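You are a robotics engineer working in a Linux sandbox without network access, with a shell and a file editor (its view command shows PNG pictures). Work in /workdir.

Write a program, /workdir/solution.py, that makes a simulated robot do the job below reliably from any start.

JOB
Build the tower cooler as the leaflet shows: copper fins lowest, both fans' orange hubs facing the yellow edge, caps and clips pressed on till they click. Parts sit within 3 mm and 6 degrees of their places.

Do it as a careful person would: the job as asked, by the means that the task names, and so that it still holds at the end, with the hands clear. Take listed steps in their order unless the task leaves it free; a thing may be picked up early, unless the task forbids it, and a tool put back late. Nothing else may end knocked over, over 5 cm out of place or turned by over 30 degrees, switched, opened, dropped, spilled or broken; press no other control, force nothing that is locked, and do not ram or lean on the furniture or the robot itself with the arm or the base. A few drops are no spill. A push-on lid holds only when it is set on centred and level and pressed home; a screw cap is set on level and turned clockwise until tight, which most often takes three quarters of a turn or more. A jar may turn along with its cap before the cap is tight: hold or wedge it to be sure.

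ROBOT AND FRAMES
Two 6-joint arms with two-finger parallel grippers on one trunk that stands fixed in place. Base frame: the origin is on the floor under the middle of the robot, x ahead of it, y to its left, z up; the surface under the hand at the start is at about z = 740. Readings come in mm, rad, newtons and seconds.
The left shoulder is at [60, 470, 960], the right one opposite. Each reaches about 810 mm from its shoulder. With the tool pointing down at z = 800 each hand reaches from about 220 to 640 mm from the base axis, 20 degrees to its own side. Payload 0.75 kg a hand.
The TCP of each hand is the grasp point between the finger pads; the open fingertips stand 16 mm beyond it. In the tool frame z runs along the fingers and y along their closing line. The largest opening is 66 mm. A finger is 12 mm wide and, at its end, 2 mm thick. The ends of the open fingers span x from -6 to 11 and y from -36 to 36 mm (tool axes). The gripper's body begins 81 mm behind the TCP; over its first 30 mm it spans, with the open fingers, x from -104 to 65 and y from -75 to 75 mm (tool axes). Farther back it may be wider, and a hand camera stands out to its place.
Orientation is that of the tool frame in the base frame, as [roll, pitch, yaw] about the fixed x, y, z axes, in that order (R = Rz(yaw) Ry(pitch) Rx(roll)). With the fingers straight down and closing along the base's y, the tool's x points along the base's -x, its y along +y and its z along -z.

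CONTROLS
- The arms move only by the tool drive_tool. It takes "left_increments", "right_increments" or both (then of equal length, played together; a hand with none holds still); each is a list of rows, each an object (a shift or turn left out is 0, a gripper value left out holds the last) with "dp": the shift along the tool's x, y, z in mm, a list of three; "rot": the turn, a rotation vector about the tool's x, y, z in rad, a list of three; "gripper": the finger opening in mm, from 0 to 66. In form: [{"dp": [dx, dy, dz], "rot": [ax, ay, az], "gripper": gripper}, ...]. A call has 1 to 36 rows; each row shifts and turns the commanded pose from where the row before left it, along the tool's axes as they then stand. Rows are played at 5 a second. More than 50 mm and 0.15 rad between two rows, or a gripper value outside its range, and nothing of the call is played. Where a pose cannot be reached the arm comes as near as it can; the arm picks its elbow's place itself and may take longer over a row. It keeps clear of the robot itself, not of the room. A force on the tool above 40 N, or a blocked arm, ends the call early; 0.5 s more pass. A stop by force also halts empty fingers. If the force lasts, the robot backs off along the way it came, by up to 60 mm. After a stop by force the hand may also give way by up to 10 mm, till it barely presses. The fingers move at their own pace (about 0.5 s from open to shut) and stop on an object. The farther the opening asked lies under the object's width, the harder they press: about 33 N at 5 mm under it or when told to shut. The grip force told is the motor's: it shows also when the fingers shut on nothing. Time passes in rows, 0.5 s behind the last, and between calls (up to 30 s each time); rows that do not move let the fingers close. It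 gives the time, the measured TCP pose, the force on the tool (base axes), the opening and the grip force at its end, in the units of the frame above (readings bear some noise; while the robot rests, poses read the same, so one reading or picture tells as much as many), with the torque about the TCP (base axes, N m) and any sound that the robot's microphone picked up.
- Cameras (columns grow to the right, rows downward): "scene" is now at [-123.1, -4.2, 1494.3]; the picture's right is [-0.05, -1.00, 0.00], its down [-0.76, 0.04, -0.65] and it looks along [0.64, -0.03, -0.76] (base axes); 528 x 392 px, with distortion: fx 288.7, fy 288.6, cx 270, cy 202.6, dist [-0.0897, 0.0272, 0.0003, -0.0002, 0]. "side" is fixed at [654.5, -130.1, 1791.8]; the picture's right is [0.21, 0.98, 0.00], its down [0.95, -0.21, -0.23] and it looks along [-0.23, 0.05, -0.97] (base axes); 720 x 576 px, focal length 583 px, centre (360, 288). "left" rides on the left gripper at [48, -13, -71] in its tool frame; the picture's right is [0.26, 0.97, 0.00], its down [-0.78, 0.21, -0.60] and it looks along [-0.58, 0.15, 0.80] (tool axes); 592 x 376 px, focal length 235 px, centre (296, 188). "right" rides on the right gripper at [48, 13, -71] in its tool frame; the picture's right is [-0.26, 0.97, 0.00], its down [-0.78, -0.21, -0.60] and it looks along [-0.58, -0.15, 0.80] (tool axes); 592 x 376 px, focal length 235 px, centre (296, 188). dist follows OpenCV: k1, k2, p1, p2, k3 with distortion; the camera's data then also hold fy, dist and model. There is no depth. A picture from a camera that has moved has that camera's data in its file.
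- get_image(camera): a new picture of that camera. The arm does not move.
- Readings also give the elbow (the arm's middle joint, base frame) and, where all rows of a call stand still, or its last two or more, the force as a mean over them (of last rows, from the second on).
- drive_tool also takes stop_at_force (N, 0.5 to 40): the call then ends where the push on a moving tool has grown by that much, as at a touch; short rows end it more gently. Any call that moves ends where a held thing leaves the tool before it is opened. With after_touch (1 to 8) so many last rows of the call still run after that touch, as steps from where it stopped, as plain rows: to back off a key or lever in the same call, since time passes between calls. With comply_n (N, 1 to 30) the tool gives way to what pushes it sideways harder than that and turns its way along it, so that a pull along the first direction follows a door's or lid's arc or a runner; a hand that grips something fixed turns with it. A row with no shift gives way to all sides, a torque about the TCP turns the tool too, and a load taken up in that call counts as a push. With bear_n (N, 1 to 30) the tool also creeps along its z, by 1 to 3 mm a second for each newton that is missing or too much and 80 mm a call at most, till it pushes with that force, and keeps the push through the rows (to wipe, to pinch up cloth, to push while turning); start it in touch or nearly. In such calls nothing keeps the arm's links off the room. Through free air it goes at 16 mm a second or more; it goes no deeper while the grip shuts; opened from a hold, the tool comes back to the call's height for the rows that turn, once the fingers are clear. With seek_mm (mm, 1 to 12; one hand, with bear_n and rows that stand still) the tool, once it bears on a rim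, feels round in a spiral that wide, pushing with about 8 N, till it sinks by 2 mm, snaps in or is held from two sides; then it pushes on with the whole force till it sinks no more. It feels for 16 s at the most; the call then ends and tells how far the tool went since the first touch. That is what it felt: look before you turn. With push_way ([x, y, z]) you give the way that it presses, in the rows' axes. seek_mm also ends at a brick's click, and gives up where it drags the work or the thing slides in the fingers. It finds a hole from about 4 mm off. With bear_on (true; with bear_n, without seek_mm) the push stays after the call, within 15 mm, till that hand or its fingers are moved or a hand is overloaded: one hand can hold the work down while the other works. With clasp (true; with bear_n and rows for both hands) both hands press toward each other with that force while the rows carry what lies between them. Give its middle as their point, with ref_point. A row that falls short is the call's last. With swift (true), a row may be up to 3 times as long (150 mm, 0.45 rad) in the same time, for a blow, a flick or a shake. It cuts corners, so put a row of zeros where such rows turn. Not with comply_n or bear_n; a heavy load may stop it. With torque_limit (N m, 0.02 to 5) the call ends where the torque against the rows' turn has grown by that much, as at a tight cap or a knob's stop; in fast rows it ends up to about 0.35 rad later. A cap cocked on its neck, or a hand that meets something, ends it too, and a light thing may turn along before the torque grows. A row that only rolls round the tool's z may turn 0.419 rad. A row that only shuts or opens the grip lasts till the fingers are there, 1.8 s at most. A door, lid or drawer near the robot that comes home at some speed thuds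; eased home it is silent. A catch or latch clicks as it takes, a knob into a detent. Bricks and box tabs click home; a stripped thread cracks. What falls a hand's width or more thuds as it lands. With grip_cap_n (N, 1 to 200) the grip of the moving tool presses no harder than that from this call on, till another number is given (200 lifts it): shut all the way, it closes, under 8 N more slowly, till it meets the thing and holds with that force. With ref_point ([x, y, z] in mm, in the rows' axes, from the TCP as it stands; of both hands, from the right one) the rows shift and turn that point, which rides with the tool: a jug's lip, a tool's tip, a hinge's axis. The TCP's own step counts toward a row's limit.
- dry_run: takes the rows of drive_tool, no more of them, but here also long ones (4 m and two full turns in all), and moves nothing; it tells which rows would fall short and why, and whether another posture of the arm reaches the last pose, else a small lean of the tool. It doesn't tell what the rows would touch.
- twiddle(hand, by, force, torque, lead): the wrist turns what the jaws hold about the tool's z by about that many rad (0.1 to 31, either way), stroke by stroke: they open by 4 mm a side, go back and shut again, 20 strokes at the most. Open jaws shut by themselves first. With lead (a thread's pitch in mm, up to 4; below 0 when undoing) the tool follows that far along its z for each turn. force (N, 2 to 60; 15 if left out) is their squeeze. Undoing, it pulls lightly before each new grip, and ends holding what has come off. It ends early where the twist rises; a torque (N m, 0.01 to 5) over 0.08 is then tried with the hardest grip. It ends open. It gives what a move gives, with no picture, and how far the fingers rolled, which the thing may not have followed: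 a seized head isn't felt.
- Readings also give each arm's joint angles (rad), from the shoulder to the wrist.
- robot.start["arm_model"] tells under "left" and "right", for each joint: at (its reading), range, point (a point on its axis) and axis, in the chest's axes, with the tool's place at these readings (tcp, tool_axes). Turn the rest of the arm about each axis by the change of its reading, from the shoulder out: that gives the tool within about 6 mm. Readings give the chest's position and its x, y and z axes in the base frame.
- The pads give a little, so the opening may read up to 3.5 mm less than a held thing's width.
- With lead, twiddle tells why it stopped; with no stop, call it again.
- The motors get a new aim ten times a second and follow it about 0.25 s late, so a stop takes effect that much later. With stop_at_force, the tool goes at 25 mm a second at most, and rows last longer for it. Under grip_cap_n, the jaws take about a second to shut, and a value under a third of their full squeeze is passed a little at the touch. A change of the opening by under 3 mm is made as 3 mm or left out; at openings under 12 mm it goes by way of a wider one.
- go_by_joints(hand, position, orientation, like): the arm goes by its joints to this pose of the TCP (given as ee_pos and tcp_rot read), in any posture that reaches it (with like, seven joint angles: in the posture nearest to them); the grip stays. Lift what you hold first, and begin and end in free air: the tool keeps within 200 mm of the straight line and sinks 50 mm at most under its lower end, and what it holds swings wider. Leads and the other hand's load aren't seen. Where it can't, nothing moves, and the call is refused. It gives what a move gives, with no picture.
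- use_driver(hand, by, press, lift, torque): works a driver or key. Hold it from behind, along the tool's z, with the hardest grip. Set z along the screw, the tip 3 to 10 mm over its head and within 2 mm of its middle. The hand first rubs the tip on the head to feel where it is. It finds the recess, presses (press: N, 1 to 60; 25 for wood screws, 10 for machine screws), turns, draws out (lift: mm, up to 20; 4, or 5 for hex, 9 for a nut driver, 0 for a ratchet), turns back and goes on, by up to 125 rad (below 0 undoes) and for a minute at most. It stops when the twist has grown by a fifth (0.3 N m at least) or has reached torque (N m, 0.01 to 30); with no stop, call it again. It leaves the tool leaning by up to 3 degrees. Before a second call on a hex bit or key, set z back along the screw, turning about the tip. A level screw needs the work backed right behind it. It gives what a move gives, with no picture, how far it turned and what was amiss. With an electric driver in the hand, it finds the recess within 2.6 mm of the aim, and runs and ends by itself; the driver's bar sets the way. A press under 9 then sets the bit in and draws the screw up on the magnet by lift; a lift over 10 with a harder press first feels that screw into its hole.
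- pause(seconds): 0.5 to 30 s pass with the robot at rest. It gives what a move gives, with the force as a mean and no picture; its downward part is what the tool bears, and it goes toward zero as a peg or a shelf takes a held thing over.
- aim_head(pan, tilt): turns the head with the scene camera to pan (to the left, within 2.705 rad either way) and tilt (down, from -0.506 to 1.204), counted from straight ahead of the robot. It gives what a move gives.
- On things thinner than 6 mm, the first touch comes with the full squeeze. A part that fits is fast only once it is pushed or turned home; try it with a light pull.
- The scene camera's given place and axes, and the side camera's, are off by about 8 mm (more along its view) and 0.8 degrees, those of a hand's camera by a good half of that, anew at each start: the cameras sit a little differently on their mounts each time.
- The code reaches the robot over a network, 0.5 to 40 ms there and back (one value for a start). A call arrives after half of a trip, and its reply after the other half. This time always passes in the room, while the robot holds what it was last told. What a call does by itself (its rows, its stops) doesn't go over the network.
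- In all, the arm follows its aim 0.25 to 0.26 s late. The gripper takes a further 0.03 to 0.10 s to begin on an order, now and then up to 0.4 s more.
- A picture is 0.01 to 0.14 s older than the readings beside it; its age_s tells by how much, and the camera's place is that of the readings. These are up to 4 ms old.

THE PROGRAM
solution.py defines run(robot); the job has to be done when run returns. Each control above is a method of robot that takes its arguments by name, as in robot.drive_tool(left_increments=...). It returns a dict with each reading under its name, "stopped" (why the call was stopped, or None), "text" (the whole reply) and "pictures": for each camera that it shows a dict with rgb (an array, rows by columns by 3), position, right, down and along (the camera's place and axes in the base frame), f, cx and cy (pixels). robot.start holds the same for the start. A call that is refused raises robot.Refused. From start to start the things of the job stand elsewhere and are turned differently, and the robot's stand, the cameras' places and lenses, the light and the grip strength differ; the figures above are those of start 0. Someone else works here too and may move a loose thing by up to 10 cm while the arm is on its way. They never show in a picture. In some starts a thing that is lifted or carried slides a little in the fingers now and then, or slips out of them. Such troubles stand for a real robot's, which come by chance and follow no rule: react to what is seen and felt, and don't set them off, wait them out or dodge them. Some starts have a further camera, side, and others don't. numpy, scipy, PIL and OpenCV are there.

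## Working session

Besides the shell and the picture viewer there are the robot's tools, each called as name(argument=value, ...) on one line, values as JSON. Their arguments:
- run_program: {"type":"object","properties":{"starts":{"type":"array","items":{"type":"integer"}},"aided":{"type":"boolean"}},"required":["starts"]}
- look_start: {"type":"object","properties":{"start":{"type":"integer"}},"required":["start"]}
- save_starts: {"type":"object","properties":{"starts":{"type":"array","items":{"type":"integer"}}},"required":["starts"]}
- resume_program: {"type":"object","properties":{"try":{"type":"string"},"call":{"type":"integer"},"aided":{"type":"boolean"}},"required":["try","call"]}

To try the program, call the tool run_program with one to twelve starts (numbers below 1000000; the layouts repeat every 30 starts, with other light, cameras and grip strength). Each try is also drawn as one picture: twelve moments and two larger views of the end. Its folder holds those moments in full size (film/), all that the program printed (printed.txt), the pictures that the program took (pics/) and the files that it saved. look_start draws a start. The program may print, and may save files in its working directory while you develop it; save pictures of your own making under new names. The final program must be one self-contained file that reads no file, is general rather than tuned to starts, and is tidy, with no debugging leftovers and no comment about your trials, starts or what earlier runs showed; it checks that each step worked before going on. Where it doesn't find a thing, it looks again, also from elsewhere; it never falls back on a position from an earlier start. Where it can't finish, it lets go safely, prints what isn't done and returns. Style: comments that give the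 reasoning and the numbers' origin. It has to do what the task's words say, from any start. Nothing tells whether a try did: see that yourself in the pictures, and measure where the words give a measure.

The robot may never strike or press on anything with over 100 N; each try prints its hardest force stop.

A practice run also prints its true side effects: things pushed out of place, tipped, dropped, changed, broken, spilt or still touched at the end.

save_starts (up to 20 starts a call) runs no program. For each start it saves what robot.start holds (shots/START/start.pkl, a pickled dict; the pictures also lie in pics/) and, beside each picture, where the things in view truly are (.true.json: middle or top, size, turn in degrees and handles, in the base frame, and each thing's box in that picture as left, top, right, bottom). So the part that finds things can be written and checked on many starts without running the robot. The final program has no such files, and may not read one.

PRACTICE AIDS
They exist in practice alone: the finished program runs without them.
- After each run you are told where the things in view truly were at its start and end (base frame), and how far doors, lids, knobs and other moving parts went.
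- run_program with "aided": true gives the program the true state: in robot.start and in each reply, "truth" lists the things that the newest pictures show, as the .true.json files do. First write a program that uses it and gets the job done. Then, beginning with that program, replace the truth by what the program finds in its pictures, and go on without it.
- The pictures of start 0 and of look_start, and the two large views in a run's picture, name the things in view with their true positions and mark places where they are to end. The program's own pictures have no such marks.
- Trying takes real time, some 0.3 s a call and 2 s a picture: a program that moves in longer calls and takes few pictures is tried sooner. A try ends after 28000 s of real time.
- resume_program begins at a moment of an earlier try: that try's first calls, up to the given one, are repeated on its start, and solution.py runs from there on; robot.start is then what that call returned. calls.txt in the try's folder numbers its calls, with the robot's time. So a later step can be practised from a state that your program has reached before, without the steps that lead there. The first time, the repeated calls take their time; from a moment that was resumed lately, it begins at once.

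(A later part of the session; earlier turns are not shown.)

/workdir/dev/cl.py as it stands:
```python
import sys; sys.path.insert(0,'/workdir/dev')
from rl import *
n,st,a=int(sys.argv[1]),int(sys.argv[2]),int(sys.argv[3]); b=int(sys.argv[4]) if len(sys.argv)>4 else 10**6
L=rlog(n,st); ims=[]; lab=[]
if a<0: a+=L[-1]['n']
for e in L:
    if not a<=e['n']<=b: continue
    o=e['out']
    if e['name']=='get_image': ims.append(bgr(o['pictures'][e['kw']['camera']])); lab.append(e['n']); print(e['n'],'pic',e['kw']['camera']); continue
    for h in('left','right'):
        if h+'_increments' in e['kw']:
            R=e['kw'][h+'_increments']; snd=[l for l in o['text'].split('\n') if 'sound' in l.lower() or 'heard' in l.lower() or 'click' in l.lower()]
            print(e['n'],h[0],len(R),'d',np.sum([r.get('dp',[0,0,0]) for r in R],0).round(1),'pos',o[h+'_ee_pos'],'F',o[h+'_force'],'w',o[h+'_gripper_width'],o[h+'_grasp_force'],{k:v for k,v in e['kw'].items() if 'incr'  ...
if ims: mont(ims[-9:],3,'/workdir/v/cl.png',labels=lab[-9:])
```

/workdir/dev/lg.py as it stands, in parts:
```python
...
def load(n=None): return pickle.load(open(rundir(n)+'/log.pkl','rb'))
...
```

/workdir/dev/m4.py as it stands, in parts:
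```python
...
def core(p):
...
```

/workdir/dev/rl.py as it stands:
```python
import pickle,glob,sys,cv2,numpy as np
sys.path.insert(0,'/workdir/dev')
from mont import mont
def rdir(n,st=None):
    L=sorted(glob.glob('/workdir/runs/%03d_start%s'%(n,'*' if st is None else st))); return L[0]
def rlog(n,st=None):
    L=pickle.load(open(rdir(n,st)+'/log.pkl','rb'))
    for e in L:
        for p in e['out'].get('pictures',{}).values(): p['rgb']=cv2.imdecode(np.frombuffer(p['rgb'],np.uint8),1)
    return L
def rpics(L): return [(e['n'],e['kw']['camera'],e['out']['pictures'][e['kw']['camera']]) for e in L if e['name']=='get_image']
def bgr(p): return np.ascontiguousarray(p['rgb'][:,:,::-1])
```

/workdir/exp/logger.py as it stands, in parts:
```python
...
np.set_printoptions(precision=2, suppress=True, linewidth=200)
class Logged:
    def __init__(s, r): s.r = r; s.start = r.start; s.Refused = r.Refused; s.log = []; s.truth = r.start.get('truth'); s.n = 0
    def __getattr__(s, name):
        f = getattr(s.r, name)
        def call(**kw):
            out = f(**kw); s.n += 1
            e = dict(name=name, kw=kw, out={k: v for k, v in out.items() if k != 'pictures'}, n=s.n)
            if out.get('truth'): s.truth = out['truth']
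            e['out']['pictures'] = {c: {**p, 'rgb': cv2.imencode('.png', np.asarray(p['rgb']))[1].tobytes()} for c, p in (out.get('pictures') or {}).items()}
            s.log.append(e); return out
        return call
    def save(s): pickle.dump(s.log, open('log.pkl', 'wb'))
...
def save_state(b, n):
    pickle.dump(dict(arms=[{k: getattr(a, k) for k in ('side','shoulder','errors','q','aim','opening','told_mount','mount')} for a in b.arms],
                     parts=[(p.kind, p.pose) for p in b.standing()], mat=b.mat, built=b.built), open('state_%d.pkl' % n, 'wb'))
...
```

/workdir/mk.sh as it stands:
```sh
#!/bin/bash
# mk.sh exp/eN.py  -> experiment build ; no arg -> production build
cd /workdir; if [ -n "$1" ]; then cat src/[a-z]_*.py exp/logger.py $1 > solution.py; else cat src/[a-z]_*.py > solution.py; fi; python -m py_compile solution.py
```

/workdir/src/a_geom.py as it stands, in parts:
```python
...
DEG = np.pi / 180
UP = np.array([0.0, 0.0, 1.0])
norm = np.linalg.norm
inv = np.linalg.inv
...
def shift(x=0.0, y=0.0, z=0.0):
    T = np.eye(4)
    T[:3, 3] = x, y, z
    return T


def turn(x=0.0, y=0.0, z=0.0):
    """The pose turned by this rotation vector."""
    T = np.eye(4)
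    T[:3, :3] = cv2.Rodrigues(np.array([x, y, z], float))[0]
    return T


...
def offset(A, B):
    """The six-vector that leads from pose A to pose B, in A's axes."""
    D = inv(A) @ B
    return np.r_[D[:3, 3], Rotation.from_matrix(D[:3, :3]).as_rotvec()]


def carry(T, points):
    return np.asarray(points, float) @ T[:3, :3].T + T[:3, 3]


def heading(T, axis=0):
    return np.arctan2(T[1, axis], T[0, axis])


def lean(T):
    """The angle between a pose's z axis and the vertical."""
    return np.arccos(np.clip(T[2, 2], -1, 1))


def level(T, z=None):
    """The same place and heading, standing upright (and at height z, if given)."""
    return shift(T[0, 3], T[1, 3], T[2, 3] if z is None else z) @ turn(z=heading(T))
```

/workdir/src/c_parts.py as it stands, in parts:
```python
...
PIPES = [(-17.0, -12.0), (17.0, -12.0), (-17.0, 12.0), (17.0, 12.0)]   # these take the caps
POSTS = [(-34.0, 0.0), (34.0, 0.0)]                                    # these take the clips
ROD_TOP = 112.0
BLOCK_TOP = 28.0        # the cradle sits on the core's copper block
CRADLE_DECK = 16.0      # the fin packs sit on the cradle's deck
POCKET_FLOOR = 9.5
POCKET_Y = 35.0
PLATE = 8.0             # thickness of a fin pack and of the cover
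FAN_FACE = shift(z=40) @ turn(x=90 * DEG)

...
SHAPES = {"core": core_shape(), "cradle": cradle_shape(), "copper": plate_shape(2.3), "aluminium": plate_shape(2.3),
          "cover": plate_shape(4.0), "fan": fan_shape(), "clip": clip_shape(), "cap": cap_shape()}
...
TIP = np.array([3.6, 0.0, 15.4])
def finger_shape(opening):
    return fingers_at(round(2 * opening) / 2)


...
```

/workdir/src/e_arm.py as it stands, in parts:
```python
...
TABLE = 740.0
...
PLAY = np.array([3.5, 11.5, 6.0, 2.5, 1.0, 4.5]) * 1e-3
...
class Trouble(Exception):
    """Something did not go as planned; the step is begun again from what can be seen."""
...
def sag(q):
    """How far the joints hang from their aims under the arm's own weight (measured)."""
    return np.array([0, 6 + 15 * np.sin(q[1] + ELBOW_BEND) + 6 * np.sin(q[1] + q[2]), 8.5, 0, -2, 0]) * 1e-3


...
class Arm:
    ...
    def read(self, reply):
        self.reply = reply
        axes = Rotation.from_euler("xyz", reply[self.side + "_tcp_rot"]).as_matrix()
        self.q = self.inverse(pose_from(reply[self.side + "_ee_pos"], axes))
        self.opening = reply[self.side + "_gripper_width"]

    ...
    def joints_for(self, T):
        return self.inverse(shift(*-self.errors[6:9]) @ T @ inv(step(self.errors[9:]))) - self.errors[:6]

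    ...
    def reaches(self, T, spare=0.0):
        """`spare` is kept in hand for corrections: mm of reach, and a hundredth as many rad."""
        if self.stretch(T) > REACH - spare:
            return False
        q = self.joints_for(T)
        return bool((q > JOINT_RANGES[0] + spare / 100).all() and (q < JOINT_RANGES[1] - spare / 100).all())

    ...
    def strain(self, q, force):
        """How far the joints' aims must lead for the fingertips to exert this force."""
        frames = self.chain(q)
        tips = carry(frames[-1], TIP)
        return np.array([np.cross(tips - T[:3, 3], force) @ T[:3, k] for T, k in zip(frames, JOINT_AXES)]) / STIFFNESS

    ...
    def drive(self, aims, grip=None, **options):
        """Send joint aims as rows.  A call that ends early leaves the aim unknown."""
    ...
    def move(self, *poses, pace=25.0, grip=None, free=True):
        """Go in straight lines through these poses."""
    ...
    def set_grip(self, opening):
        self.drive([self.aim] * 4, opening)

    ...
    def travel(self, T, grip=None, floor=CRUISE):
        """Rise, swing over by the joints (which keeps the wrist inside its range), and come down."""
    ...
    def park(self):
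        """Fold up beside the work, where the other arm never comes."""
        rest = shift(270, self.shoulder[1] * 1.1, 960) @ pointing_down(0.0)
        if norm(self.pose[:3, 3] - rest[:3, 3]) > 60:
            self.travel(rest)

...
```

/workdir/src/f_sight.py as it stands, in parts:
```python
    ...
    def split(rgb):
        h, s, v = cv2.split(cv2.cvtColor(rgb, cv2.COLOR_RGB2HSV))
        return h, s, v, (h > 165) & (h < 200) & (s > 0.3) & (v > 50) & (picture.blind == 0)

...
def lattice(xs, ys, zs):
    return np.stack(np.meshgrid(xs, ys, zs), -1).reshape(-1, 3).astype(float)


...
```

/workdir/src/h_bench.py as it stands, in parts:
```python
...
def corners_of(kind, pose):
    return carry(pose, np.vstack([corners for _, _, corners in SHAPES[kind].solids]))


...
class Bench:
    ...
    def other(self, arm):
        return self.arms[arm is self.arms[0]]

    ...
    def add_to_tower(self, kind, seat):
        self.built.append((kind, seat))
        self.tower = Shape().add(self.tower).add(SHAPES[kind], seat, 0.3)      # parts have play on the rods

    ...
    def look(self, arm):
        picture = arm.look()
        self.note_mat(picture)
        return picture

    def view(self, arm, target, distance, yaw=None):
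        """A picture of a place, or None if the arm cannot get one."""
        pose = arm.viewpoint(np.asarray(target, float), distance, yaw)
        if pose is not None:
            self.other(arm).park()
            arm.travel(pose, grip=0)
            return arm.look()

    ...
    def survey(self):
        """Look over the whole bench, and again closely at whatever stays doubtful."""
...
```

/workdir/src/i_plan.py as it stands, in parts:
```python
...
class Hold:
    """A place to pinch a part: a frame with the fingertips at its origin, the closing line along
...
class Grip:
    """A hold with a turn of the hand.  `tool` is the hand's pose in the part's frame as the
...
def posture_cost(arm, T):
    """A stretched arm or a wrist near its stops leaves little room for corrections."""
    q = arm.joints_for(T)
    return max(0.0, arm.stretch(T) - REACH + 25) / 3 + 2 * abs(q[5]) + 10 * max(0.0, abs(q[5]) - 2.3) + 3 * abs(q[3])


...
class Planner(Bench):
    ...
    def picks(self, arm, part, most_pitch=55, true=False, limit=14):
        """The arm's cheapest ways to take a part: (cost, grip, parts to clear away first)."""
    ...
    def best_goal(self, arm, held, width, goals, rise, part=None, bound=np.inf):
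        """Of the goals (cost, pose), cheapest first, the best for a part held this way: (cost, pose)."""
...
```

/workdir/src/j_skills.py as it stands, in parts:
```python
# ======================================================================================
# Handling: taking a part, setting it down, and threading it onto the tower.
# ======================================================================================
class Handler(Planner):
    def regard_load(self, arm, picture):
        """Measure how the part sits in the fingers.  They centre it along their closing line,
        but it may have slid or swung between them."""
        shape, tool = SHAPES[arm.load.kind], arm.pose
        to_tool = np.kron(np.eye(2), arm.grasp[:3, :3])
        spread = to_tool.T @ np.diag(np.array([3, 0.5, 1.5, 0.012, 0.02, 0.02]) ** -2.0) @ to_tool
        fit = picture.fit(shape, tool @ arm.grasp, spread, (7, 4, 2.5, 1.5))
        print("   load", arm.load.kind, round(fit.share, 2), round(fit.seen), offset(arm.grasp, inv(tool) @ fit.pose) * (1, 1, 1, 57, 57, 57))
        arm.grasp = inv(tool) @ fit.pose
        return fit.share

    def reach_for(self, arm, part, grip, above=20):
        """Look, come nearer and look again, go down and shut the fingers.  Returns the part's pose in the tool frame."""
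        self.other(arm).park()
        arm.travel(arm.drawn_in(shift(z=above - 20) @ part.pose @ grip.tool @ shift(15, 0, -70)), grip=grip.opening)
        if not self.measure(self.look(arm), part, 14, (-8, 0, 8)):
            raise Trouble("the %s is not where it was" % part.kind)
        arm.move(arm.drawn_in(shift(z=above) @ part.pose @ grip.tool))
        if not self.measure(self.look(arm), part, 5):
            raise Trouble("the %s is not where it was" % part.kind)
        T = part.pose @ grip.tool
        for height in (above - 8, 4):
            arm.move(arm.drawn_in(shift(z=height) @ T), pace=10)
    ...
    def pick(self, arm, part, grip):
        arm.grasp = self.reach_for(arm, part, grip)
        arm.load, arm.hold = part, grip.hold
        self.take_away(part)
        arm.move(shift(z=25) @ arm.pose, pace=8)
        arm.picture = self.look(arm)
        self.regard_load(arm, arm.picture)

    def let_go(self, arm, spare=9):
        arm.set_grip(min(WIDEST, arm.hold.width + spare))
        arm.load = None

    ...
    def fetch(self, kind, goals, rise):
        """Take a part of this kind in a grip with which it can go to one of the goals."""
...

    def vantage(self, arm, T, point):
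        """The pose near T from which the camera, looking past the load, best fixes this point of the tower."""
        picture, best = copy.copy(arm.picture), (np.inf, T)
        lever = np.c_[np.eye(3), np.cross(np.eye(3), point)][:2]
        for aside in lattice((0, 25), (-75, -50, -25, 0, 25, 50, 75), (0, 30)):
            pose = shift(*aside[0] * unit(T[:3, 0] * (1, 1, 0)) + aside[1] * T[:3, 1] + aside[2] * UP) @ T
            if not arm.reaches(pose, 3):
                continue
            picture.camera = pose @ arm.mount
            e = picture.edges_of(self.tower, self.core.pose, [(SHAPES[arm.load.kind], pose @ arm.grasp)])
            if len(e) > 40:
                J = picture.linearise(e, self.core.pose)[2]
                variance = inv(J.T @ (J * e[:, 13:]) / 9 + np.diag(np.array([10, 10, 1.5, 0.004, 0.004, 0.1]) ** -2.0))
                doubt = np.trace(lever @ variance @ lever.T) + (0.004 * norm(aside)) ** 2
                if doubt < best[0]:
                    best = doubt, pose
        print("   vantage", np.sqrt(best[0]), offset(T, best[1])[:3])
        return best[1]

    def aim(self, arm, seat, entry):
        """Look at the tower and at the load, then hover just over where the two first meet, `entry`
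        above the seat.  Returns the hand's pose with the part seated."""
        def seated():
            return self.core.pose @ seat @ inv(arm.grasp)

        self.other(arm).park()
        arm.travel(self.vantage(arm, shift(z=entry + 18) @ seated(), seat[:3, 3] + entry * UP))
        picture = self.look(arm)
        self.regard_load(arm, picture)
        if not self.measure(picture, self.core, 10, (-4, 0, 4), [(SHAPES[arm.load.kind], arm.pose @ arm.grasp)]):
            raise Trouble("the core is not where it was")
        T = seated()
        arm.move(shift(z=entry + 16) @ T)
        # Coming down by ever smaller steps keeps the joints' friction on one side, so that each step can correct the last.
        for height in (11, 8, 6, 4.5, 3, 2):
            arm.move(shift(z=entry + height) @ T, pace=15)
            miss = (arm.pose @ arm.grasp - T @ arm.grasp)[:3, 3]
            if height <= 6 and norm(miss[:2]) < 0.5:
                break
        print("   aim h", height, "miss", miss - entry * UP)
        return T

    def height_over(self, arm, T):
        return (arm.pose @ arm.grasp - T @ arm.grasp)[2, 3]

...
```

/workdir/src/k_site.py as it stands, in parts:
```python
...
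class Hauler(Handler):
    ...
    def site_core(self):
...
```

```bash
cd /workdir; python - <<'E'
s=open('src/j_skills.py').read()
a=s.index('    def vantage')
open('src/j_skills.py','w').write(s[:a].rstrip()+'\n\n\n')
rest=s[a:]
rest=rest.replace('''    def aim(self, arm, seat, entry):''','''    def aim(self, arm, seat, entry):''')
open('src/l_fitting.py','w').write('''

# ======================================================================================
# Fitting a part to the tower.
# ======================================================================================
class Fitter(Hauler):
'''+rest+'''
    def push(self, arm, T, forces):
        """Push down from pose T with each force in turn, until there is a click."""
        q = arm.joints_for(T)
        for force in forces:
            lead = arm.strain(q, -force * UP)
            try:
                arm.drive([q - sag(q) + lead + np.clip(lead / 0.01, -1, 1) * PLAY] * 2)
            except Trouble as trouble:
                print(trouble)
            print("   push", force, (arm.pose - T)[:3, 3], arm.reply[arm.side + "_force"], arm.opening, [l for l in arm.reply["text"].split("\\n") if "heard" in l])
            if "click" in arm.reply["text"] or arm.reply["stopped"]:
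                break
        clicked = "click" in arm.reply["text"]
        arm.drive([arm.q - sag(arm.q)] * 2)
        return clicked

    def snap_on(self, arm, seat):
        """Put a cap or a clip on its rod and press it home."""
        kind, entry = arm.load.kind, ROD_TOP - seat[2, 3]
        for attempt in range(4):
            T = self.aim(arm, seat, entry, 5 if kind == "clip" else 0)
            arm.move(shift(z=1) @ T, pace=4, free=False)
            print("   on", self.height_over(arm, T), offset(T, arm.pose) * (1, 1, 0, 57, 57, 57))
            if self.height_over(arm, T) < entry - 3:
                break
            arm.move(shift(z=entry + 18) @ T, pace=10)
        else:
            raise Trouble("the %s does not go onto its rod" % kind)
        clicked = self.push(arm, shift(z=self.height_over(arm, T)) @ T, (4, 8, 12, 16))
        self.let_go(arm)
        self.add_to_tower(kind, seat)
        arm.move(shift(z=20) @ T)
        if not clicked:
            arm.set_grip(0)
            top = corners_of(kind, self.core.pose @ seat)[:, 2].max()
            T = shift(*(self.core.pose @ seat)[:3, 3] * (1, 1, 0) + top * UP - carry(T, TIP)) @ T
            for height in (10, 7, 5, 0):
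                arm.move(shift(z=height) @ T, pace=8, free=height > 0)
            clicked = self.push(arm, shift(z=(arm.pose - T)[2, 3]) @ T, (10, 15, 20, 25, 30, 34))
            arm.move(shift(z=20) @ T)
        print("   clicked", clicked)

    def slot(self, arm, seat):
        """Lower a fan past the stack into its pocket."""
        outward = np.sign(seat[1, 3])
        entry = STACK_TOP - seat[2, 3]
        for attempt in range(4):
            T = self.aim(arm, shift(y=2.5 * outward) @ seat, entry)
            arm.move(shift(z=entry - 14) @ T, pace=6, free=False)
            print("   past", self.height_over(arm, T) - entry, offset(T, arm.pose) * (1, 1, 0, 57, 57, 57))
            if self.height_over(arm, T) < entry - 6:
                T = self.core.pose @ seat @ inv(arm.grasp)
                for height in (24, 18, 15):
                    arm.move(shift(z=height) @ T, pace=12, free=False)
                arm.move(shift(z=-3) @ T, pace=5, free=False)
                print("   seated", self.height_over(arm, T), offset(T, arm.pose) * (1, 1, 0, 57, 57, 57))
                if self.height_over(arm, T) < 3.5:
                    break
            arm.move(shift(z=entry + 18) @ T, pace=12)
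        else:
            raise Trouble("the fan does not go into its pocket")
        self.let_go(arm, 7)
        self.add_to_tower("fan", seat)
        arm.move(shift(z=30) @ T, pace=12)

    def meeting(self, giver, grasp, grips):
        """Where the other hand can take the clip over: (cost, the clip's pose, that hand's grip)."""
        taker, best = self.other(giver), (np.inf, None, None)
        for cost, grip in grips:
            for place in lattice((330, 380, 430), (-80, 0, 80), TABLE + 210):
                for yaw in np.arange(0, 360, 20) * DEG:
                    for roll in (35, 45, 55):
                        pose = shift(*place) @ turn(z=yaw) @ turn(y=roll * DEG)
                        T, U = pose @ inv(grasp), pose @ grip.tool
                        # Each hand keeps to its own side.
                        if (T[:3, 2] - U[:3, 2])[1] * np.sign(giver.shoulder[1]) < -1.1 and giver.reaches(T, 25) and taker.reaches(U, 25):
                            total = cost + posture_cost(giver, T) + posture_cost(taker, U) + abs(roll - 45) / 5 + abs(place[1]) / 40
                            best = min(best, (total, pose, grip), key=lambda item: item[0])
        return best

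    def hand_over(self, giver, goals, rise):
        """A clip is found lying on its side.  One hand holds it out, turned by half a right angle,
        and the other takes it from the side that is to be its top."""
        taker, clip = self.other(giver), giver.load
        hold = Hold(shift(z=17.5) @ turn(z=90 * DEG), 10, true=True)
        options = []
        for grip in [Grip(hold, flip, 0, 0) for flip in (0, np.pi)]:
            cost, goal = self.best_goal(taker, grip.held, hold.width, goals, rise)
            if goal is not None:
                # The giver's fingers should not stand between the taker's camera and the socket.
                options.append((cost + 10 * (carry(grip.held @ inv(giver.grasp), TIP)[0] > 0), grip))
        cost, pose, grip = self.meeting(giver, giver.grasp, options)
        print("   meeting", cost, pose[:3, 3], heading(pose) / DEG, lean(pose) / DEG)
        giver.travel(pose @ inv(giver.grasp))
        self.regard_load(giver, self.look(giver))
        clip.pose = giver.pose @ giver.grasp
        taker.travel(clip.pose @ grip.tool @ shift(z=-70), grip=grip.opening)
        for back in (35, 12):
            taker.move(clip.pose @ grip.tool @ shift(z=-back), pace=15)
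            picture = taker.look()
            fit = picture.fit(SHAPES["clip"], clip.pose, (3, 3, 3, 0.03, 0.03, 0.03), (10, 6, 4, 2.5, 1.5), [(finger_shape(giver.opening), giver.pose)])
            print("   sees", round(fit.share, 2), round(fit.seen), offset(clip.pose, fit.pose) * (1, 1, 1, 57, 57, 57))
            if fit.share > 0.45:
                clip.pose = fit.pose
        T = clip.pose @ grip.tool
        for back in (7, 3, 0):
            taker.move(T @ shift(z=-back), pace=8)
        miss = offset(T, taker.pose)
        taker.set_grip(0)
        print("   took", miss * (1, 1, 1, 57, 57, 57), taker.opening)
        if not -4 < taker.opening - hold.width < 2:
            raise Trouble("the handover missed")
        taker.load, taker.hold, taker.grasp = clip, hold, shift(-miss[0], 0, -miss[2]) @ grip.held
        self.let_go(giver, 12)
        giver.move(giver.pose @ shift(z=-60), pace=15)
        giver.park()
        taker.travel(shift(*taker.pose[:3, 3]) @ level(self.best_goal(taker, grip.held, hold.width, goals, rise)[1] * (1, 1, 1, 0) + shift() * (0, 0, 0, 1)) @ grip.tool)
        taker.picture = self.look(taker)
        self.regard_load(taker, taker.picture)
        return self.best_goal(taker, grip.held, hold.width, goals, rise)[1]
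''')
s=open('src/l_fitting.py').read()
s=s.replace('def aim(self, arm, seat, entry):','def aim(self, arm, seat, entry, clear=0):').replace('''        T = seated()
        arm.move(shift(z=entry + 16) @ T)''','''        T = seated()
        entry += clear
        arm.move(shift(z=entry + 16) @ T)''').replace('shift(z=entry + 18) @ seated()','shift(z=entry + clear + 18) @ seated()')
open('src/l_fitting.py','w').write(s)
s=open('src/c_parts.py').read()
s=s.replace('FAN_FACE =','STACK_TOP = BLOCK_TOP + CRADLE_DECK + 7 * PLATE\nFAN_FACE =',1)
open('src/c_parts.py','w').write(s)
open('src/m_job.py','w').write('''

# ======================================================================================
# The job.
# ======================================================================================
STEPS = ([("cradle", shift(z=BLOCK_TOP))]
         + [(kind, shift(z=BLOCK_TOP + CRADLE_DECK + PLATE * k)) for k, kind in enumerate(["copper"] * 2 + ["aluminium"] * 4 + ["cover"])]
         + [("cap", shift(x, y, STACK_TOP)) for x, y in PIPES]
         + [("fan", shift(0, y, BLOCK_TOP + POCKET_FLOOR)) for y in (-POCKET_Y, POCKET_Y)]
         + [("clip", shift(x, y, BLOCK_TOP + POCKET_FLOOR + 80 - 16)) for x, y in POSTS])


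class Builder(Fitter):
    def fit_part(self, kind, seat):
        turns = {"fan": (0,), "cap": range(0, 360, 15)}.get(kind, (0, 180))
        goals = [(0, self.core.pose @ seat @ turn(z=a * DEG)) for a in turns]
        rise = ROD_TOP - seat[2, 3] + 22
        if kind == "clip":
            part = min((p for p in self.loose if p.kind == "clip"), key=lambda p: norm(p.pose[:3, 3] - self.arms[1].shoulder))
            _, grip, _ = self.picks(self.arms[1], part, 22, True)[0]
            self.pick(self.arms[1], part, grip)
            goal = self.hand_over(self.arms[1], goals, rise)
            return self.snap_on(self.arms[0], inv(self.core.pose) @ goal)
        way = self.fetch(kind, goals, rise)
        {"cap": self.snap_on, "fan": self.slot}.get(kind, self.thread)(way.arm, inv(self.core.pose) @ way.goal)
''')
E
cat > exp/e12.py <<'E'
def run(robot):
    r=Logged(robot); t=time.process_time()
    try:
        b=Builder(r); b.survey(); print('survey',r.n,'%.0f s'%(time.process_time()-t),len(b.loose)); save_state(b,r.n)
        b.site_core()
        for kind,seat in STEPS:
            print(kind,r.n); save_state(b,r.n); b.fit_part(kind,seat)
        print('end',r.n); save_state(b,r.n)
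        b.view(b.arms[1],b.core.pose[:3,3]+50*UP,200)
    except Exception: print(traceback.format_exc()[-300:])
    print('cpu %.0f'%(time.process_time()-t)); r.save()
E
python - <<'E'
s=open('/workdir/exp/logger.py').read()
if 'def print(' not in s:
    s=s.replace("class Logged:","""import builtins
_dbg = open('debug.txt', 'w')
def print(*a):
    builtins.print(*a, file=_dbg, flush=True)
    if not str(a[0]).startswith('  '): builtins.print(*a)
class Logged:""")
    open('/workdir/exp/logger.py','w').write(s)
E
./mk.sh exp/e12.py
```

```text
(no output)
```

run_program(starts=[16,29], aided=true)

```text
start 16: the program ran to its end; ended at 720 s after 546 calls; force stops 1, the hardest at 41 N; side effects: cool clip0 is still touched; picture: runs/020_start16/film.png
truly, at the start (base frame, mm): cooler core middle [365.0, -26.0, 796.0], turned 139.0 degrees; fan cradle middle [328.0, -188.0, 751.0], turned 11.0 degrees; copper fin pack middle [464.0, 168.0, 759.0], turned -81.0 degrees; copper fin pack middle [520.0, 287.0, 759.0], turned -81.0 degrees; aluminium fin pack middle [372.0, 263.0, 759.0], turned -81.0 degrees; aluminium fin pack middle [538.0, 180.0, 759.0], turned -81.0 degrees; aluminium fin pack middle [390.0, 156.0, 759.0], turned -81.0 degrees; aluminium fin pack middle [446.0, 275.0, 759.0], turned -81.0 degrees; top cover middle [454.0, -160.0, 744.0], turned -178.0 degrees; cooler fan middle [552.0, -277.0, 780.0], turned -43.0 degrees; cooler fan middle [537.0, 56.0, 780.0], turned -23.0 degrees; pipe cap middle [608.0, -162.0, 746.0], turned -162.0 degrees; pipe cap middle [535.0, -387.0, 746.0], turned 173.0 degrees; pipe cap middle [559.0, -192.0, 746.0], turned -54.0 degrees; pipe cap middle [319.0, -342.0, 754.0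], turned 65.0 degrees; fan clip middle [395.0, -340.0, 754.0], turned -79.0 degrees
truly, at the end (base frame, mm): cooler core middle [318.0, -2.0, 796.0], turned 139.0 degrees; fan cradle middle [317.0, -2.0, 779.0], turned 139.0 degrees; copper fin pack middle [318.0, -2.0, 788.0], turned -41.0 degrees; copper fin pack middle [318.0, -2.0, 797.0], turned -41.0 degrees; aluminium fin pack middle [318.0, -2.0, 814.0], turned -41.0 degrees; aluminium fin pack middle [318.0, -2.0, 822.0], turned -41.0 degrees; aluminium fin pack middle [318.0, -2.0, 805.0], turned -41.0 degrees; aluminium fin pack middle [318.0, -2.0, 830.0], turned -41.0 degrees; top cover middle [318.0, -2.0, 839.0], turned -41.0 degrees; cooler fan middle [294.0, -29.0, 817.0], turned 139.0 degrees; cooler fan middle [341.0, 24.0, 817.0], turned 139.0 degrees; pipe cap middle [297.0, 0.0, 850.0], turned -121.0 degrees; pipe cap middle [313.0, 18.0, 850.0], turned -137.0 degrees; pipe cap middle [323.0, -22.0, 850.0], turned -17.0 degrees; pipe cap middle [339.0, -4.0, 850.0], turned 100.0 degrees; fan clip middle [380.0, 4.0, 957.0], turned -125.0 degrees
survey 40 11 s 16
route 104 -> 38 [('l', array([332.,  37.])), ('r', array([313.,   1.]))]
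route 14 -> 4 []
cradle 71
copper 92
copper 116
aluminium 139
aluminium 162
aluminium 185
aluminium 208
cover 231
cap 254
cap 303
cap 350
cap 388
right arm stopped: stopped in row 2 (right hand): the force on the tool passed its limit at 41 N (the readings are from after the stop); the commanded pose is now the measured one
fan 428
fan 468
clip 522
^^^^^^^^^^^^^^^^^^^^^^^^^^^^^^^^^^^^^^^^^^^^^^^^^^^^^^^^^^^^^^^^^^^^^^^^^^^^^^^^^^^^^^^^^^^^^^^^^^^^^^^^^^^^^^^^^^^^^^^^^^^^^^^^^^^^^^^^^^^^
  File "solution.py", line 687, in travel
    raise Trouble("the %s arm cannot reach a pose" % self.side)
<run_path>.Trouble: the left arm cannot reach a pose

cpu 32

start 29: the program ran to its end; ended at 399 s after 278 calls; force stops 0; side effects: none; picture: runs/020_start29/film.png
truly, at the start (base frame, mm): cooler core middle [416.0, -22.0, 796.0], turned -104.0 degrees; fan cradle middle [428.0, -186.0, 751.0], turned -180.0 degrees; copper fin pack middle [410.0, 150.0, 759.0], turned -83.0 degrees; copper fin pack middle [472.0, 266.0, 759.0], turned -83.0 degrees; aluminium fin pack middle [323.0, 248.0, 759.0], turned -83.0 degrees; aluminium fin pack middle [485.0, 159.0, 759.0], turned -83.0 degrees; aluminium fin pack middle [336.0, 141.0, 759.0], turned -83.0 degrees; aluminium fin pack middle [397.0, 257.0, 759.0], turned -83.0 degrees; top cover middle [560.0, -26.0, 744.0], turned 7.0 degrees; cooler fan middle [523.0, -271.0, 780.0], turned 73.0 degrees; cooler fan middle [527.0, -378.0, 780.0], turned 75.0 degrees; pipe cap middle [444.0, -435.0, 746.0], turned 101.0 degrees; pipe cap middle [535.0, -9.0, 754.0], turned 178.0 degrees; pipe cap middle [533.0, -171.0, 746.0], turned 172.0 degrees; pipe cap middle [545.0, -36.0, 754.0], turned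 -113.0 degrees; fan clip middle [281.0, -353.0, 746.0], turned -28.0 degrees
truly, at the end (base frame, mm): cooler core middle [353.0, -11.0, 796.0], turned -102.0 degrees; fan cradle middle [353.0, -11.0, 779.0], turned -101.0 degrees; copper fin pack middle [353.0, -12.0, 788.0], turned -101.0 degrees; copper fin pack middle [353.0, -12.0, 797.0], turned -102.0 degrees; aluminium fin pack middle [353.0, -12.0, 814.0], turned -102.0 degrees; aluminium fin pack middle [353.0, -12.0, 822.0], turned -102.0 degrees; aluminium fin pack middle [353.0, -12.0, 805.0], turned -101.0 degrees; aluminium fin pack middle [353.0, -12.0, 831.0], turned -101.0 degrees; top cover middle [560.0, -26.0, 744.0], turned 7.0 degrees; cooler fan middle [523.0, -271.0, 780.0], turned 73.0 degrees; cooler fan middle [527.0, -378.0, 780.0], turned 75.0 degrees; pipe cap middle [444.0, -435.0, 746.0], turned 101.0 degrees; pipe cap middle [535.0, -9.0, 754.0], turned 178.0 degrees; pipe cap middle [533.0, -171.0, 746.0], turned 172.0 degrees; pipe cap middle [545.0, -36.0, 754.0], turned -113.0 degrees; fan clip middle [281.0, -353.0, 746.0], turned -28.0 degrees
survey 63 14 s 16
route 461 -> 56 [('r', array([376., -72.])), ('l', array([335.,  -3.]))]
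route 200 -> 18 [('l', array([345.,   2.]))]
left arm stopped: stopped in row 2 (left hand): the held thing left the tool; the commanded pose is now the measured one
route 200 -> 28 [('l', array([345.,   2.]))]
route 29 -> 19 []
cradle 122
copper 146
copper 169
aluminium 192
aluminium 215
aluminium 235
aluminium 255
cover 278
^^^
  File "solution.py", line 1397, in set_aside
    self.move_part(part, goals_for, reserved, depth)
    ~~~~~~~~~~~~~~^^^^^^^^^^^^^^^^^^^^^^^^^^^^^^^^^^
  File "solution.py", line 1389, in move_part
    raise Trouble("no way to move the %s" % part.kind)
<run_path>.Trouble: no way to move the cap

cpu 27
```

```bash
cd /workdir; sed -n '/^aluminium 208/,$p' runs/020_start16/debug.txt | cut -c1-150; python dev/cl.py 20 16 254 302 >/dev/null
```

```text
aluminium 208
   measure aluminium 0.88 209 [ 0.88 -2.24  1.11  0.05 -0.02  0.22]
   measure aluminium 0.93 208 [-0.11 -0.23 -0.49  0.02  0.04  0.02]
   pick aluminium left pitch 0 skew 0 miss [-0.22  0.5  -0.49] width 43.0 44.1
   load aluminium 0.92 189 [-0.22 -0.05 -0.22  0.03  0.22 -0.02]
   vantage 0.8669220019611518 [  0. -75.  -0.]
   load aluminium 0.86 188 [ 0.    0.01 -0.2  -0.09 -0.04  0.01]
   measure core 0.73 334 [ 0.48  0.27  0.07 -0.03  0.01 -0.07]
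   aim h 2 miss [0.68 0.36 1.16]
   thread -13.056811960226241 [-0.43  0.45 -0.    0.13  0.17 -0.11]
   seated 1.9467720180656443 [-1.96  0.33 -0.    0.03  0.16 -0.14]
cover 231
   measure cover 0.96 204 [ 2.42 -1.06 -0.5  -0.03 -0.03 -0.08]
   measure cover 0.87 204 [ 0.51 -0.11  0.31 -0.02  0.03 -0.05]
   pick cover right pitch 0 skew 0 miss [ 0.67 -0.8   0.79] width 43.0 44.1
   load cover 0.77 186 [-0.33 -0.02 -0.19  0.23  0.01 -0.16]
   vantage 0.8730717662945987 [-0. 75.  0.]
   load cover 0.82 185 [-0.02 -0.    0.14  0.22  0.1   0.09]
   measure core 0.77 344 [-3.46  0.42 -2.03 -0.06  0.47 -0.09]
   aim h 3 miss [-0.45  0.18  3.16]
   thread -12.952089358578633 [ 0.65 -0.74 -0.    0.26  0.12 -0.05]
   seated 2.2459322792914236 [ 0.71 -0.66 -0.    0.32  0.12 -0.02]
cap 254
   measure cap 0.83 73 [ 2.48  0.02 -0.06 -0.07  0.05 -0.  ]
   measure cap 0.86 72 [-0.39 -0.17  1.33 -0.07  0.09 -0.  ]
   pick cap right pitch 0 skew 0 miss [-0.07  0.14  0.33] width 11.0 12
   load cap 0.81 32 [ 0.55  0.22  0.52 -0.35  0.73  0.01]
   vantage 0.6660000902386445 [ 25.  -25.   -0.3]
   load cap 0.91 31 [-0.6  -0.25  1.09 -0.22  0.19  0.01]
   measure core 0.77 447 [ 0.47 -0.76 -0.2   0.26 -0.19  0.05]
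   aim h 2 miss [-1.01 -0.05  1.22]
   on 11.742432385278107 [-3.73  0.33 -0.    0.05 -0.98  0.1 ]
   vantage 0.6616423510901882 [ 25.   -25.    -0.33]
   load cap 0.75 33 [ 1.18  0.4  -1.41 -0.59  1.31  0.  ]
   measure core 0.77 454 [-0.21  0.17 -0.28  0.04  0.14 -0.  ]
   aim h 4.5 miss [-0.48  0.05  4.9 ]
   on 4.563625381840211 [-1.8  -0.87 -0.   -0.02 -0.44  0.11]
   push 4 [ 1.47  1.   -0.19] [1.2, 1.9, 6.5] 11.0 []
   push 8 [ 1.68  0.71 -1.22] [1.8, 1.1, 10.6] 11.0 ['heard: snap']
   push 12 [ 1.69  0.41 -1.4 ] [3.1, 4.1, 13.3] 11.0 []
   push 16 [ 1.12 -0.57 -5.14] [2.3, 2.3, 14.6] 11.6 []
   push 10 [ 0.51  0.2  -0.02] [1.6, 1.9, 12.8] 0.0 []
   push 15 [ 0.51  0.1  -0.02] [2.1, 2.6, 16.6] 0.0 []
   push 20 [ 0.42  0.   -0.32] [0.7, -0.4, 19.8] 0.0 []
   push 25 [ 0.52 -0.2  -0.42] [2.6, 4.3, 27.6] 0.0 []
   push 30 [ 0.63 -0.3  -0.31] [3.2, 3.6, 31.0] 0.0 []
   push 34 [ 0.64 -0.39 -0.41] [4.0, 5.2, 33.8] 0.0 []
   clicked False
cap 303
   measure cap 0.84 73 [ 1.7  -0.31  0.46 -0.01  0.15  0.  ]
   measure cap 0.84 72 [ 0.13 -0.35  0.7  -0.    0.   -0.01]
   pick cap right pitch 0 skew 0 miss [-1.42 -0.01 -0.34] width 10.8 12
   load cap 0.88 32 [ 0.07  0.02  1.21 -0.15  0.54 -0.  ]
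   vantage 0.6715519217761418 [25.   -0.   -0.07]
   load cap 0.89 32 [-0.41  0.01  0.72 -0.03  0.15  0.  ]
   measure core 0.74 391 [ 0.15 -0.19  0.18 -0.04 -0.09  0.09]
   aim h 4.5 miss [-0.06 -0.19  4.34]
   on 10.241386526246288 [-4.01  0.64 -0.    0.05 -1.2  -0.1 ]
   vantage 0.6712582487883252 [25.   -0.   -0.17]
   load cap 0.65 28 [ 2.24  0.65 -0.13 -0.08  0.5   0.01]
   measure core 0.75 384 [-0.07  0.01 -0.13  0.02 -0.01 -0.13]
   aim h 4.5 miss [ 0.37 -0.26  4.15]
   on 6.4761769534729865 [-3.14 -0.19 -0.   -0.1  -0.64  0.21]
   push 4 [ 1.18  1.97 -1.1 ] [0.6, 1.0, 0.4] 10.9 []
   push 8 [ 1.    1.19 -3.31] [2.2, 4.0, 6.0] 10.7 []
   push 12 [ 1.    0.69 -3.43] [2.8, 4.4, 10.9] 10.7 ['heard: snap']
   push 16 [ 1.    0.2  -3.75] [2.3, 2.9, 13.7] 10.7 []
   push 10 [-0.23  0.7   0.01] [2.7, 5.5, 13.5] 0.0 []
   push 15 [-0.42  0.4  -0.09] [2.4, 5.9, 17.1] 0.0 []
   push 20 [-0.32  0.3  -0.08] [1.5, 2.1, 18.2] 0.0 []
   push 25 [-0.19  0.11 -0.05] [4.0, 6.6, 26.0] 0.0 []
   push 30 [-0.06 -0.08 -0.02] [5.6, 6.3, 31.3] 0.0 []
   push 34 [ 0.34  0.11 -0.02] [1.8, 4.6, 32.8] 0.0 []
   clicked False
cap 350
   measure cap 0.79 73 [ 1.83 -0.89 -1.04 -0.08  0.06 -0.  ]
   measure cap 0.85 72 [ 0.8   0.28 -0.55  0.02  0.05 -0.01]
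   pick cap right pitch 0 skew 0 miss [-0.96  0.22 -1.75] width 10.9 12
   load cap 0.85 31 [-0.12  0.    1.48 -0.15  0.36 -0.  ]
   vantage 0.6757153896760074 [-0.  0. -0.]
   load cap 0.9 31 [-0.27 -0.1   0.32 -0.12  0.36 -0.  ]
   measure core 0.76 393 [ 0.18 -0.08  0.25 -0.13 -0.1   0.04]
   aim h 4.5 miss [-0.45  0.14  4.7 ]
   on 6.353590785202755 [-0.01 -0.67 -0.    0.08 -0.26  0.27]
   push 4 [ 0.24 -0.62  0.09] [-1.9, -1.9, 5.7] 10.9 []
   push 8 [ 0.26 -0.62 -0.9 ] [0.4, 1.2, 9.5] 10.9 ['heard: snap']
   push 12 [ 0.26 -0.62 -1.  ] [0.8, 2.0, 14.2] 10.9 []
   push 16 [ 0.37 -1.3  -3.96] [2.7, 2.2, 14.5] 11.0 []
   push 10 [ 0.13 -0.19 -0.1 ] [-0.7, -2.1, 11.9] 0.0 []
   push 15 [ 0.26 -0.29 -0.07] [0.6, 0.0, 19.6] 0.0 []
   push 20 [ 0.37 -0.49 -0.06] [2.9, 0.8, 22.4] 0.0 []
   push 25 [ 0.69 -0.89 -0.24] [2.9, 2.5, 27.5] 0.0 []
   push 30 [ 0.7  -0.99 -0.24] [0.5, -0.4, 29.5] 0.0 []
   push 34 [ 0.8  -1.09 -0.24] [1.8, 1.5, 35.7] 0.0 []
   clicked False
cap 388
   measure cap 0.83 73 [ 1.44 -0.83 -0.06 -0.05  0.1  -7.96]
   measure cap 0.91 73 [ 1.13  0.4  -1.18  0.08  0.02  0.  ]
   pick cap right pitch 15 skew 0 miss [0.98 0.8  1.94] width 11.1 12
   load cap 0.85 26 [-0.37  0.02  1.2  -0.27  0.39  0.02]
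   vantage 0.7276255897250677 [24.12 -0.01 -6.58]
   load cap 0.94 26 [-0.47 -0.21  0.4  -0.16  0.35 -0.01]
   measure core 0.66 353 [-0.54 -0.64 -0.92 -0.07  0.02  0.78]
   aim h 2 miss [0.03 0.45 1.86]
   on 6.346333525732575 [-1.24  0.15 -0.   -0.06 -0.03  0.28]
   push 4 [-0.57 -0.57 -0.02] [-0.3, -1.2, 5.0] 11.1 []
   push 8 [-0.36 -0.57 -0.01] [-1.1, -0.2, 10.2] 11.1 []
   push 12 [-0.12 -0.69 -0.78] [-0.6, 0.4, 14.8] 11.1 []
   push 16 [-0.33 -0.87 -2.73] [0.3, 0.0, 15.6] 11.1 []
   push 10 [ 1.9  -1.65  0.01] [-0.4, -2.9, 17.0] 0.0 []
   push 15 [ 1.81 -1.85 -0.09] [-0.2, -2.5, 20.6] 0.0 []
   push 20 [ 2.03 -2.06 -0.07] [-0.3, -2.4, 27.4] 0.0 []
   push 25 [ 1.96 -2.56 -0.26] [0.7, -3.1, 30.4] 0.0 []
   push 30 [ 2.09 -2.76 -0.35] [0.2, -0.6, 36.5] 0.0 []
right arm stopped: stopped in row 2 (right hand): the force on the tool passed its limit at 41 N (the readings are from after the stop); the commanded
   push 34 [ 1.39 -1.86 -0.03] [-0.8, -0.1, 0.1] 0.0 []
   clicked False
fan 428
   measure fan 0.96 146 [ 0.81  0.26 -0.13 -0.16 -0.01  0.31]
   measure fan 0.78 300 [-0.04 -0.04  0.82 -0.09 -0.01 -0.03]
   pick fan left pitch 15 skew 0 miss [0.32 1.66 0.39] width 24.3 25
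   load fan 0.77 232 [ 0.95 -1.72  0.91 -1.14 -0.72  0.33]
   put miss [ 0.13  0.61 -2.94]
   measure fan 0.79 146 [ 1.19 -0.36 -0.69 -0.   -0.13 -0.19]
   measure fan 0.81 271 [-0.72  0.37  0.35 -0.1  -0.13  0.15]
   pick fan left pitch 0 skew 0 miss [0.5  0.36 0.25] width 24.2 25
   load fan 0.82 190 [-0.24  0.39 -0.2   0.34 -0.03  0.04]
   vantage 0.842097590714448 [25.   50.   -0.08]
   load fan 0.89 192 [ 0.01 -0.24 -0.13 -0.14 -0.06  0.04]
   measure core 0.56 538 [ 2.58  0.17  5.21 -0.38 -0.5  -0.12]
   aim h 6 miss [0.36 0.11 5.18]
   past -14.321065777646481 [-0.13  0.39 -0.   -0.01  0.26 -0.12]
   seated 3.238849450546695 [-0.47 -0.01 -0.    0.1  -0.36 -0.25]
fan 468
   measure fan 0.84 146 [ 1.58  0.21  0.21 -0.06  0.07 -0.12]
   measure fan 0.83 271 [ 0.46  0.27  0.47  0.    0.13 -0.1 ]
   pick fan right pitch 0 skew 0 miss [ 0.52  1.16 -1.07] width 24.2 25
   load fan 0.91 186 [ 0.3  -1.    0.59 -0.72 -0.15  0.3 ]
   vantage 0.799198224776442 [0. 0. 0.]
   load fan 0.93 122 [-0.04 -0.04  0.24 -0.05 -0.04 -0.08]
   measure core 0.74 305 [-2.14  1.67 -2.14  0.34  0.63 -0.73]
   aim h 4.5 miss [-0.4  -0.03  4.34]
   past -12.864403864903352 [ 0.74 -0.34 -0.    0.05  0.02  0.02]
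   seated 12.015492732939265 [-0.69 -1.68 -0.    0.98 -0.21 -0.05]
   vantage 0.7992502681284562 [ 0. -0.  0.]
   load fan 0.73 118 [-1.47  0.83  1.04  0.39  1.22 -0.36]
   measure core 0.7 255 [-0.1   0.3   0.1   0.04  0.03  0.09]
   aim h 2 miss [-0.16 -0.9   0.98]
   past -14.34502127055839 [-0.46 -0.79 -0.    0.42 -0.12  0.1 ]
   seated 12.648929713002303 [-1.89 -1.73 -0.    1.46 -0.29 -0.09]
   vantage 0.7986428789462056 [-0.  0.  0.]
   load fan 0.81 119 [-0.76  0.4  -0.21  0.25  0.42 -0.53]
   measure core 0.71 284 [ 0.17 -0.35 -0.51 -0.01 -0.01 -0.11]
   aim h 4.5 miss [0.1  0.08 5.4 ]
   past -13.697232276698855 [-1.57  0.48 -0.    0.   -0.16 -0.15]
   seated -0.9397869763981817 [ 1.32 -0.99  0.    0.27 -0.29 -0.23]
clip 522
   measure clip 0.72 178 [-2.19  1.65  0.38  0.28 -2.33 -1.38]
   measure clip 0.79 148 [ 2.4   0.77  0.59  0.04 -4.68  1.94]
   pick clip right pitch 0 skew 0 miss [0.12 0.35 0.49] width 9.0 8
   load clip 0.58 93 [-1.14 -0.55  0.36 -0.94 -0.36  0.39]
   meeting 21.946621570730493 [380.   0. 950.] 59.99999999999999 45.0
   load clip 0.64 98 [ 0.54  0.2   0.29  0.8  -0.93 -1.82]
   sees 0.88 174 [-1.31  1.54  2.87  0.94 -1.32 -1.67]
   sees 0.74 188 [-0.18  0.11  0.65  0.16  0.1   0.03]
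   took [ 0.68  2.97  1.47 -0.15  0.36 -0.32] 9.1
^^^^^^^^^^^^^^^^^^^^^^^^^^^^^^^^^^^^^^^^^^^^^^^^^^^^^^^^^^^^^^^^^^^^^^^^^^^^^^^^^^^^^^^^^^^^^^^^^^^^^^^^^^^^^^^^^^^^^^^^^^^^^^^^^^^^^^^^^^^^
  File "solution.py", line 687, in travel
    raise Trouble("the %s arm cannot reach a pose" % self.side)
<run_path>.Trouble: the left arm cannot reach a pose

cpu 32
```

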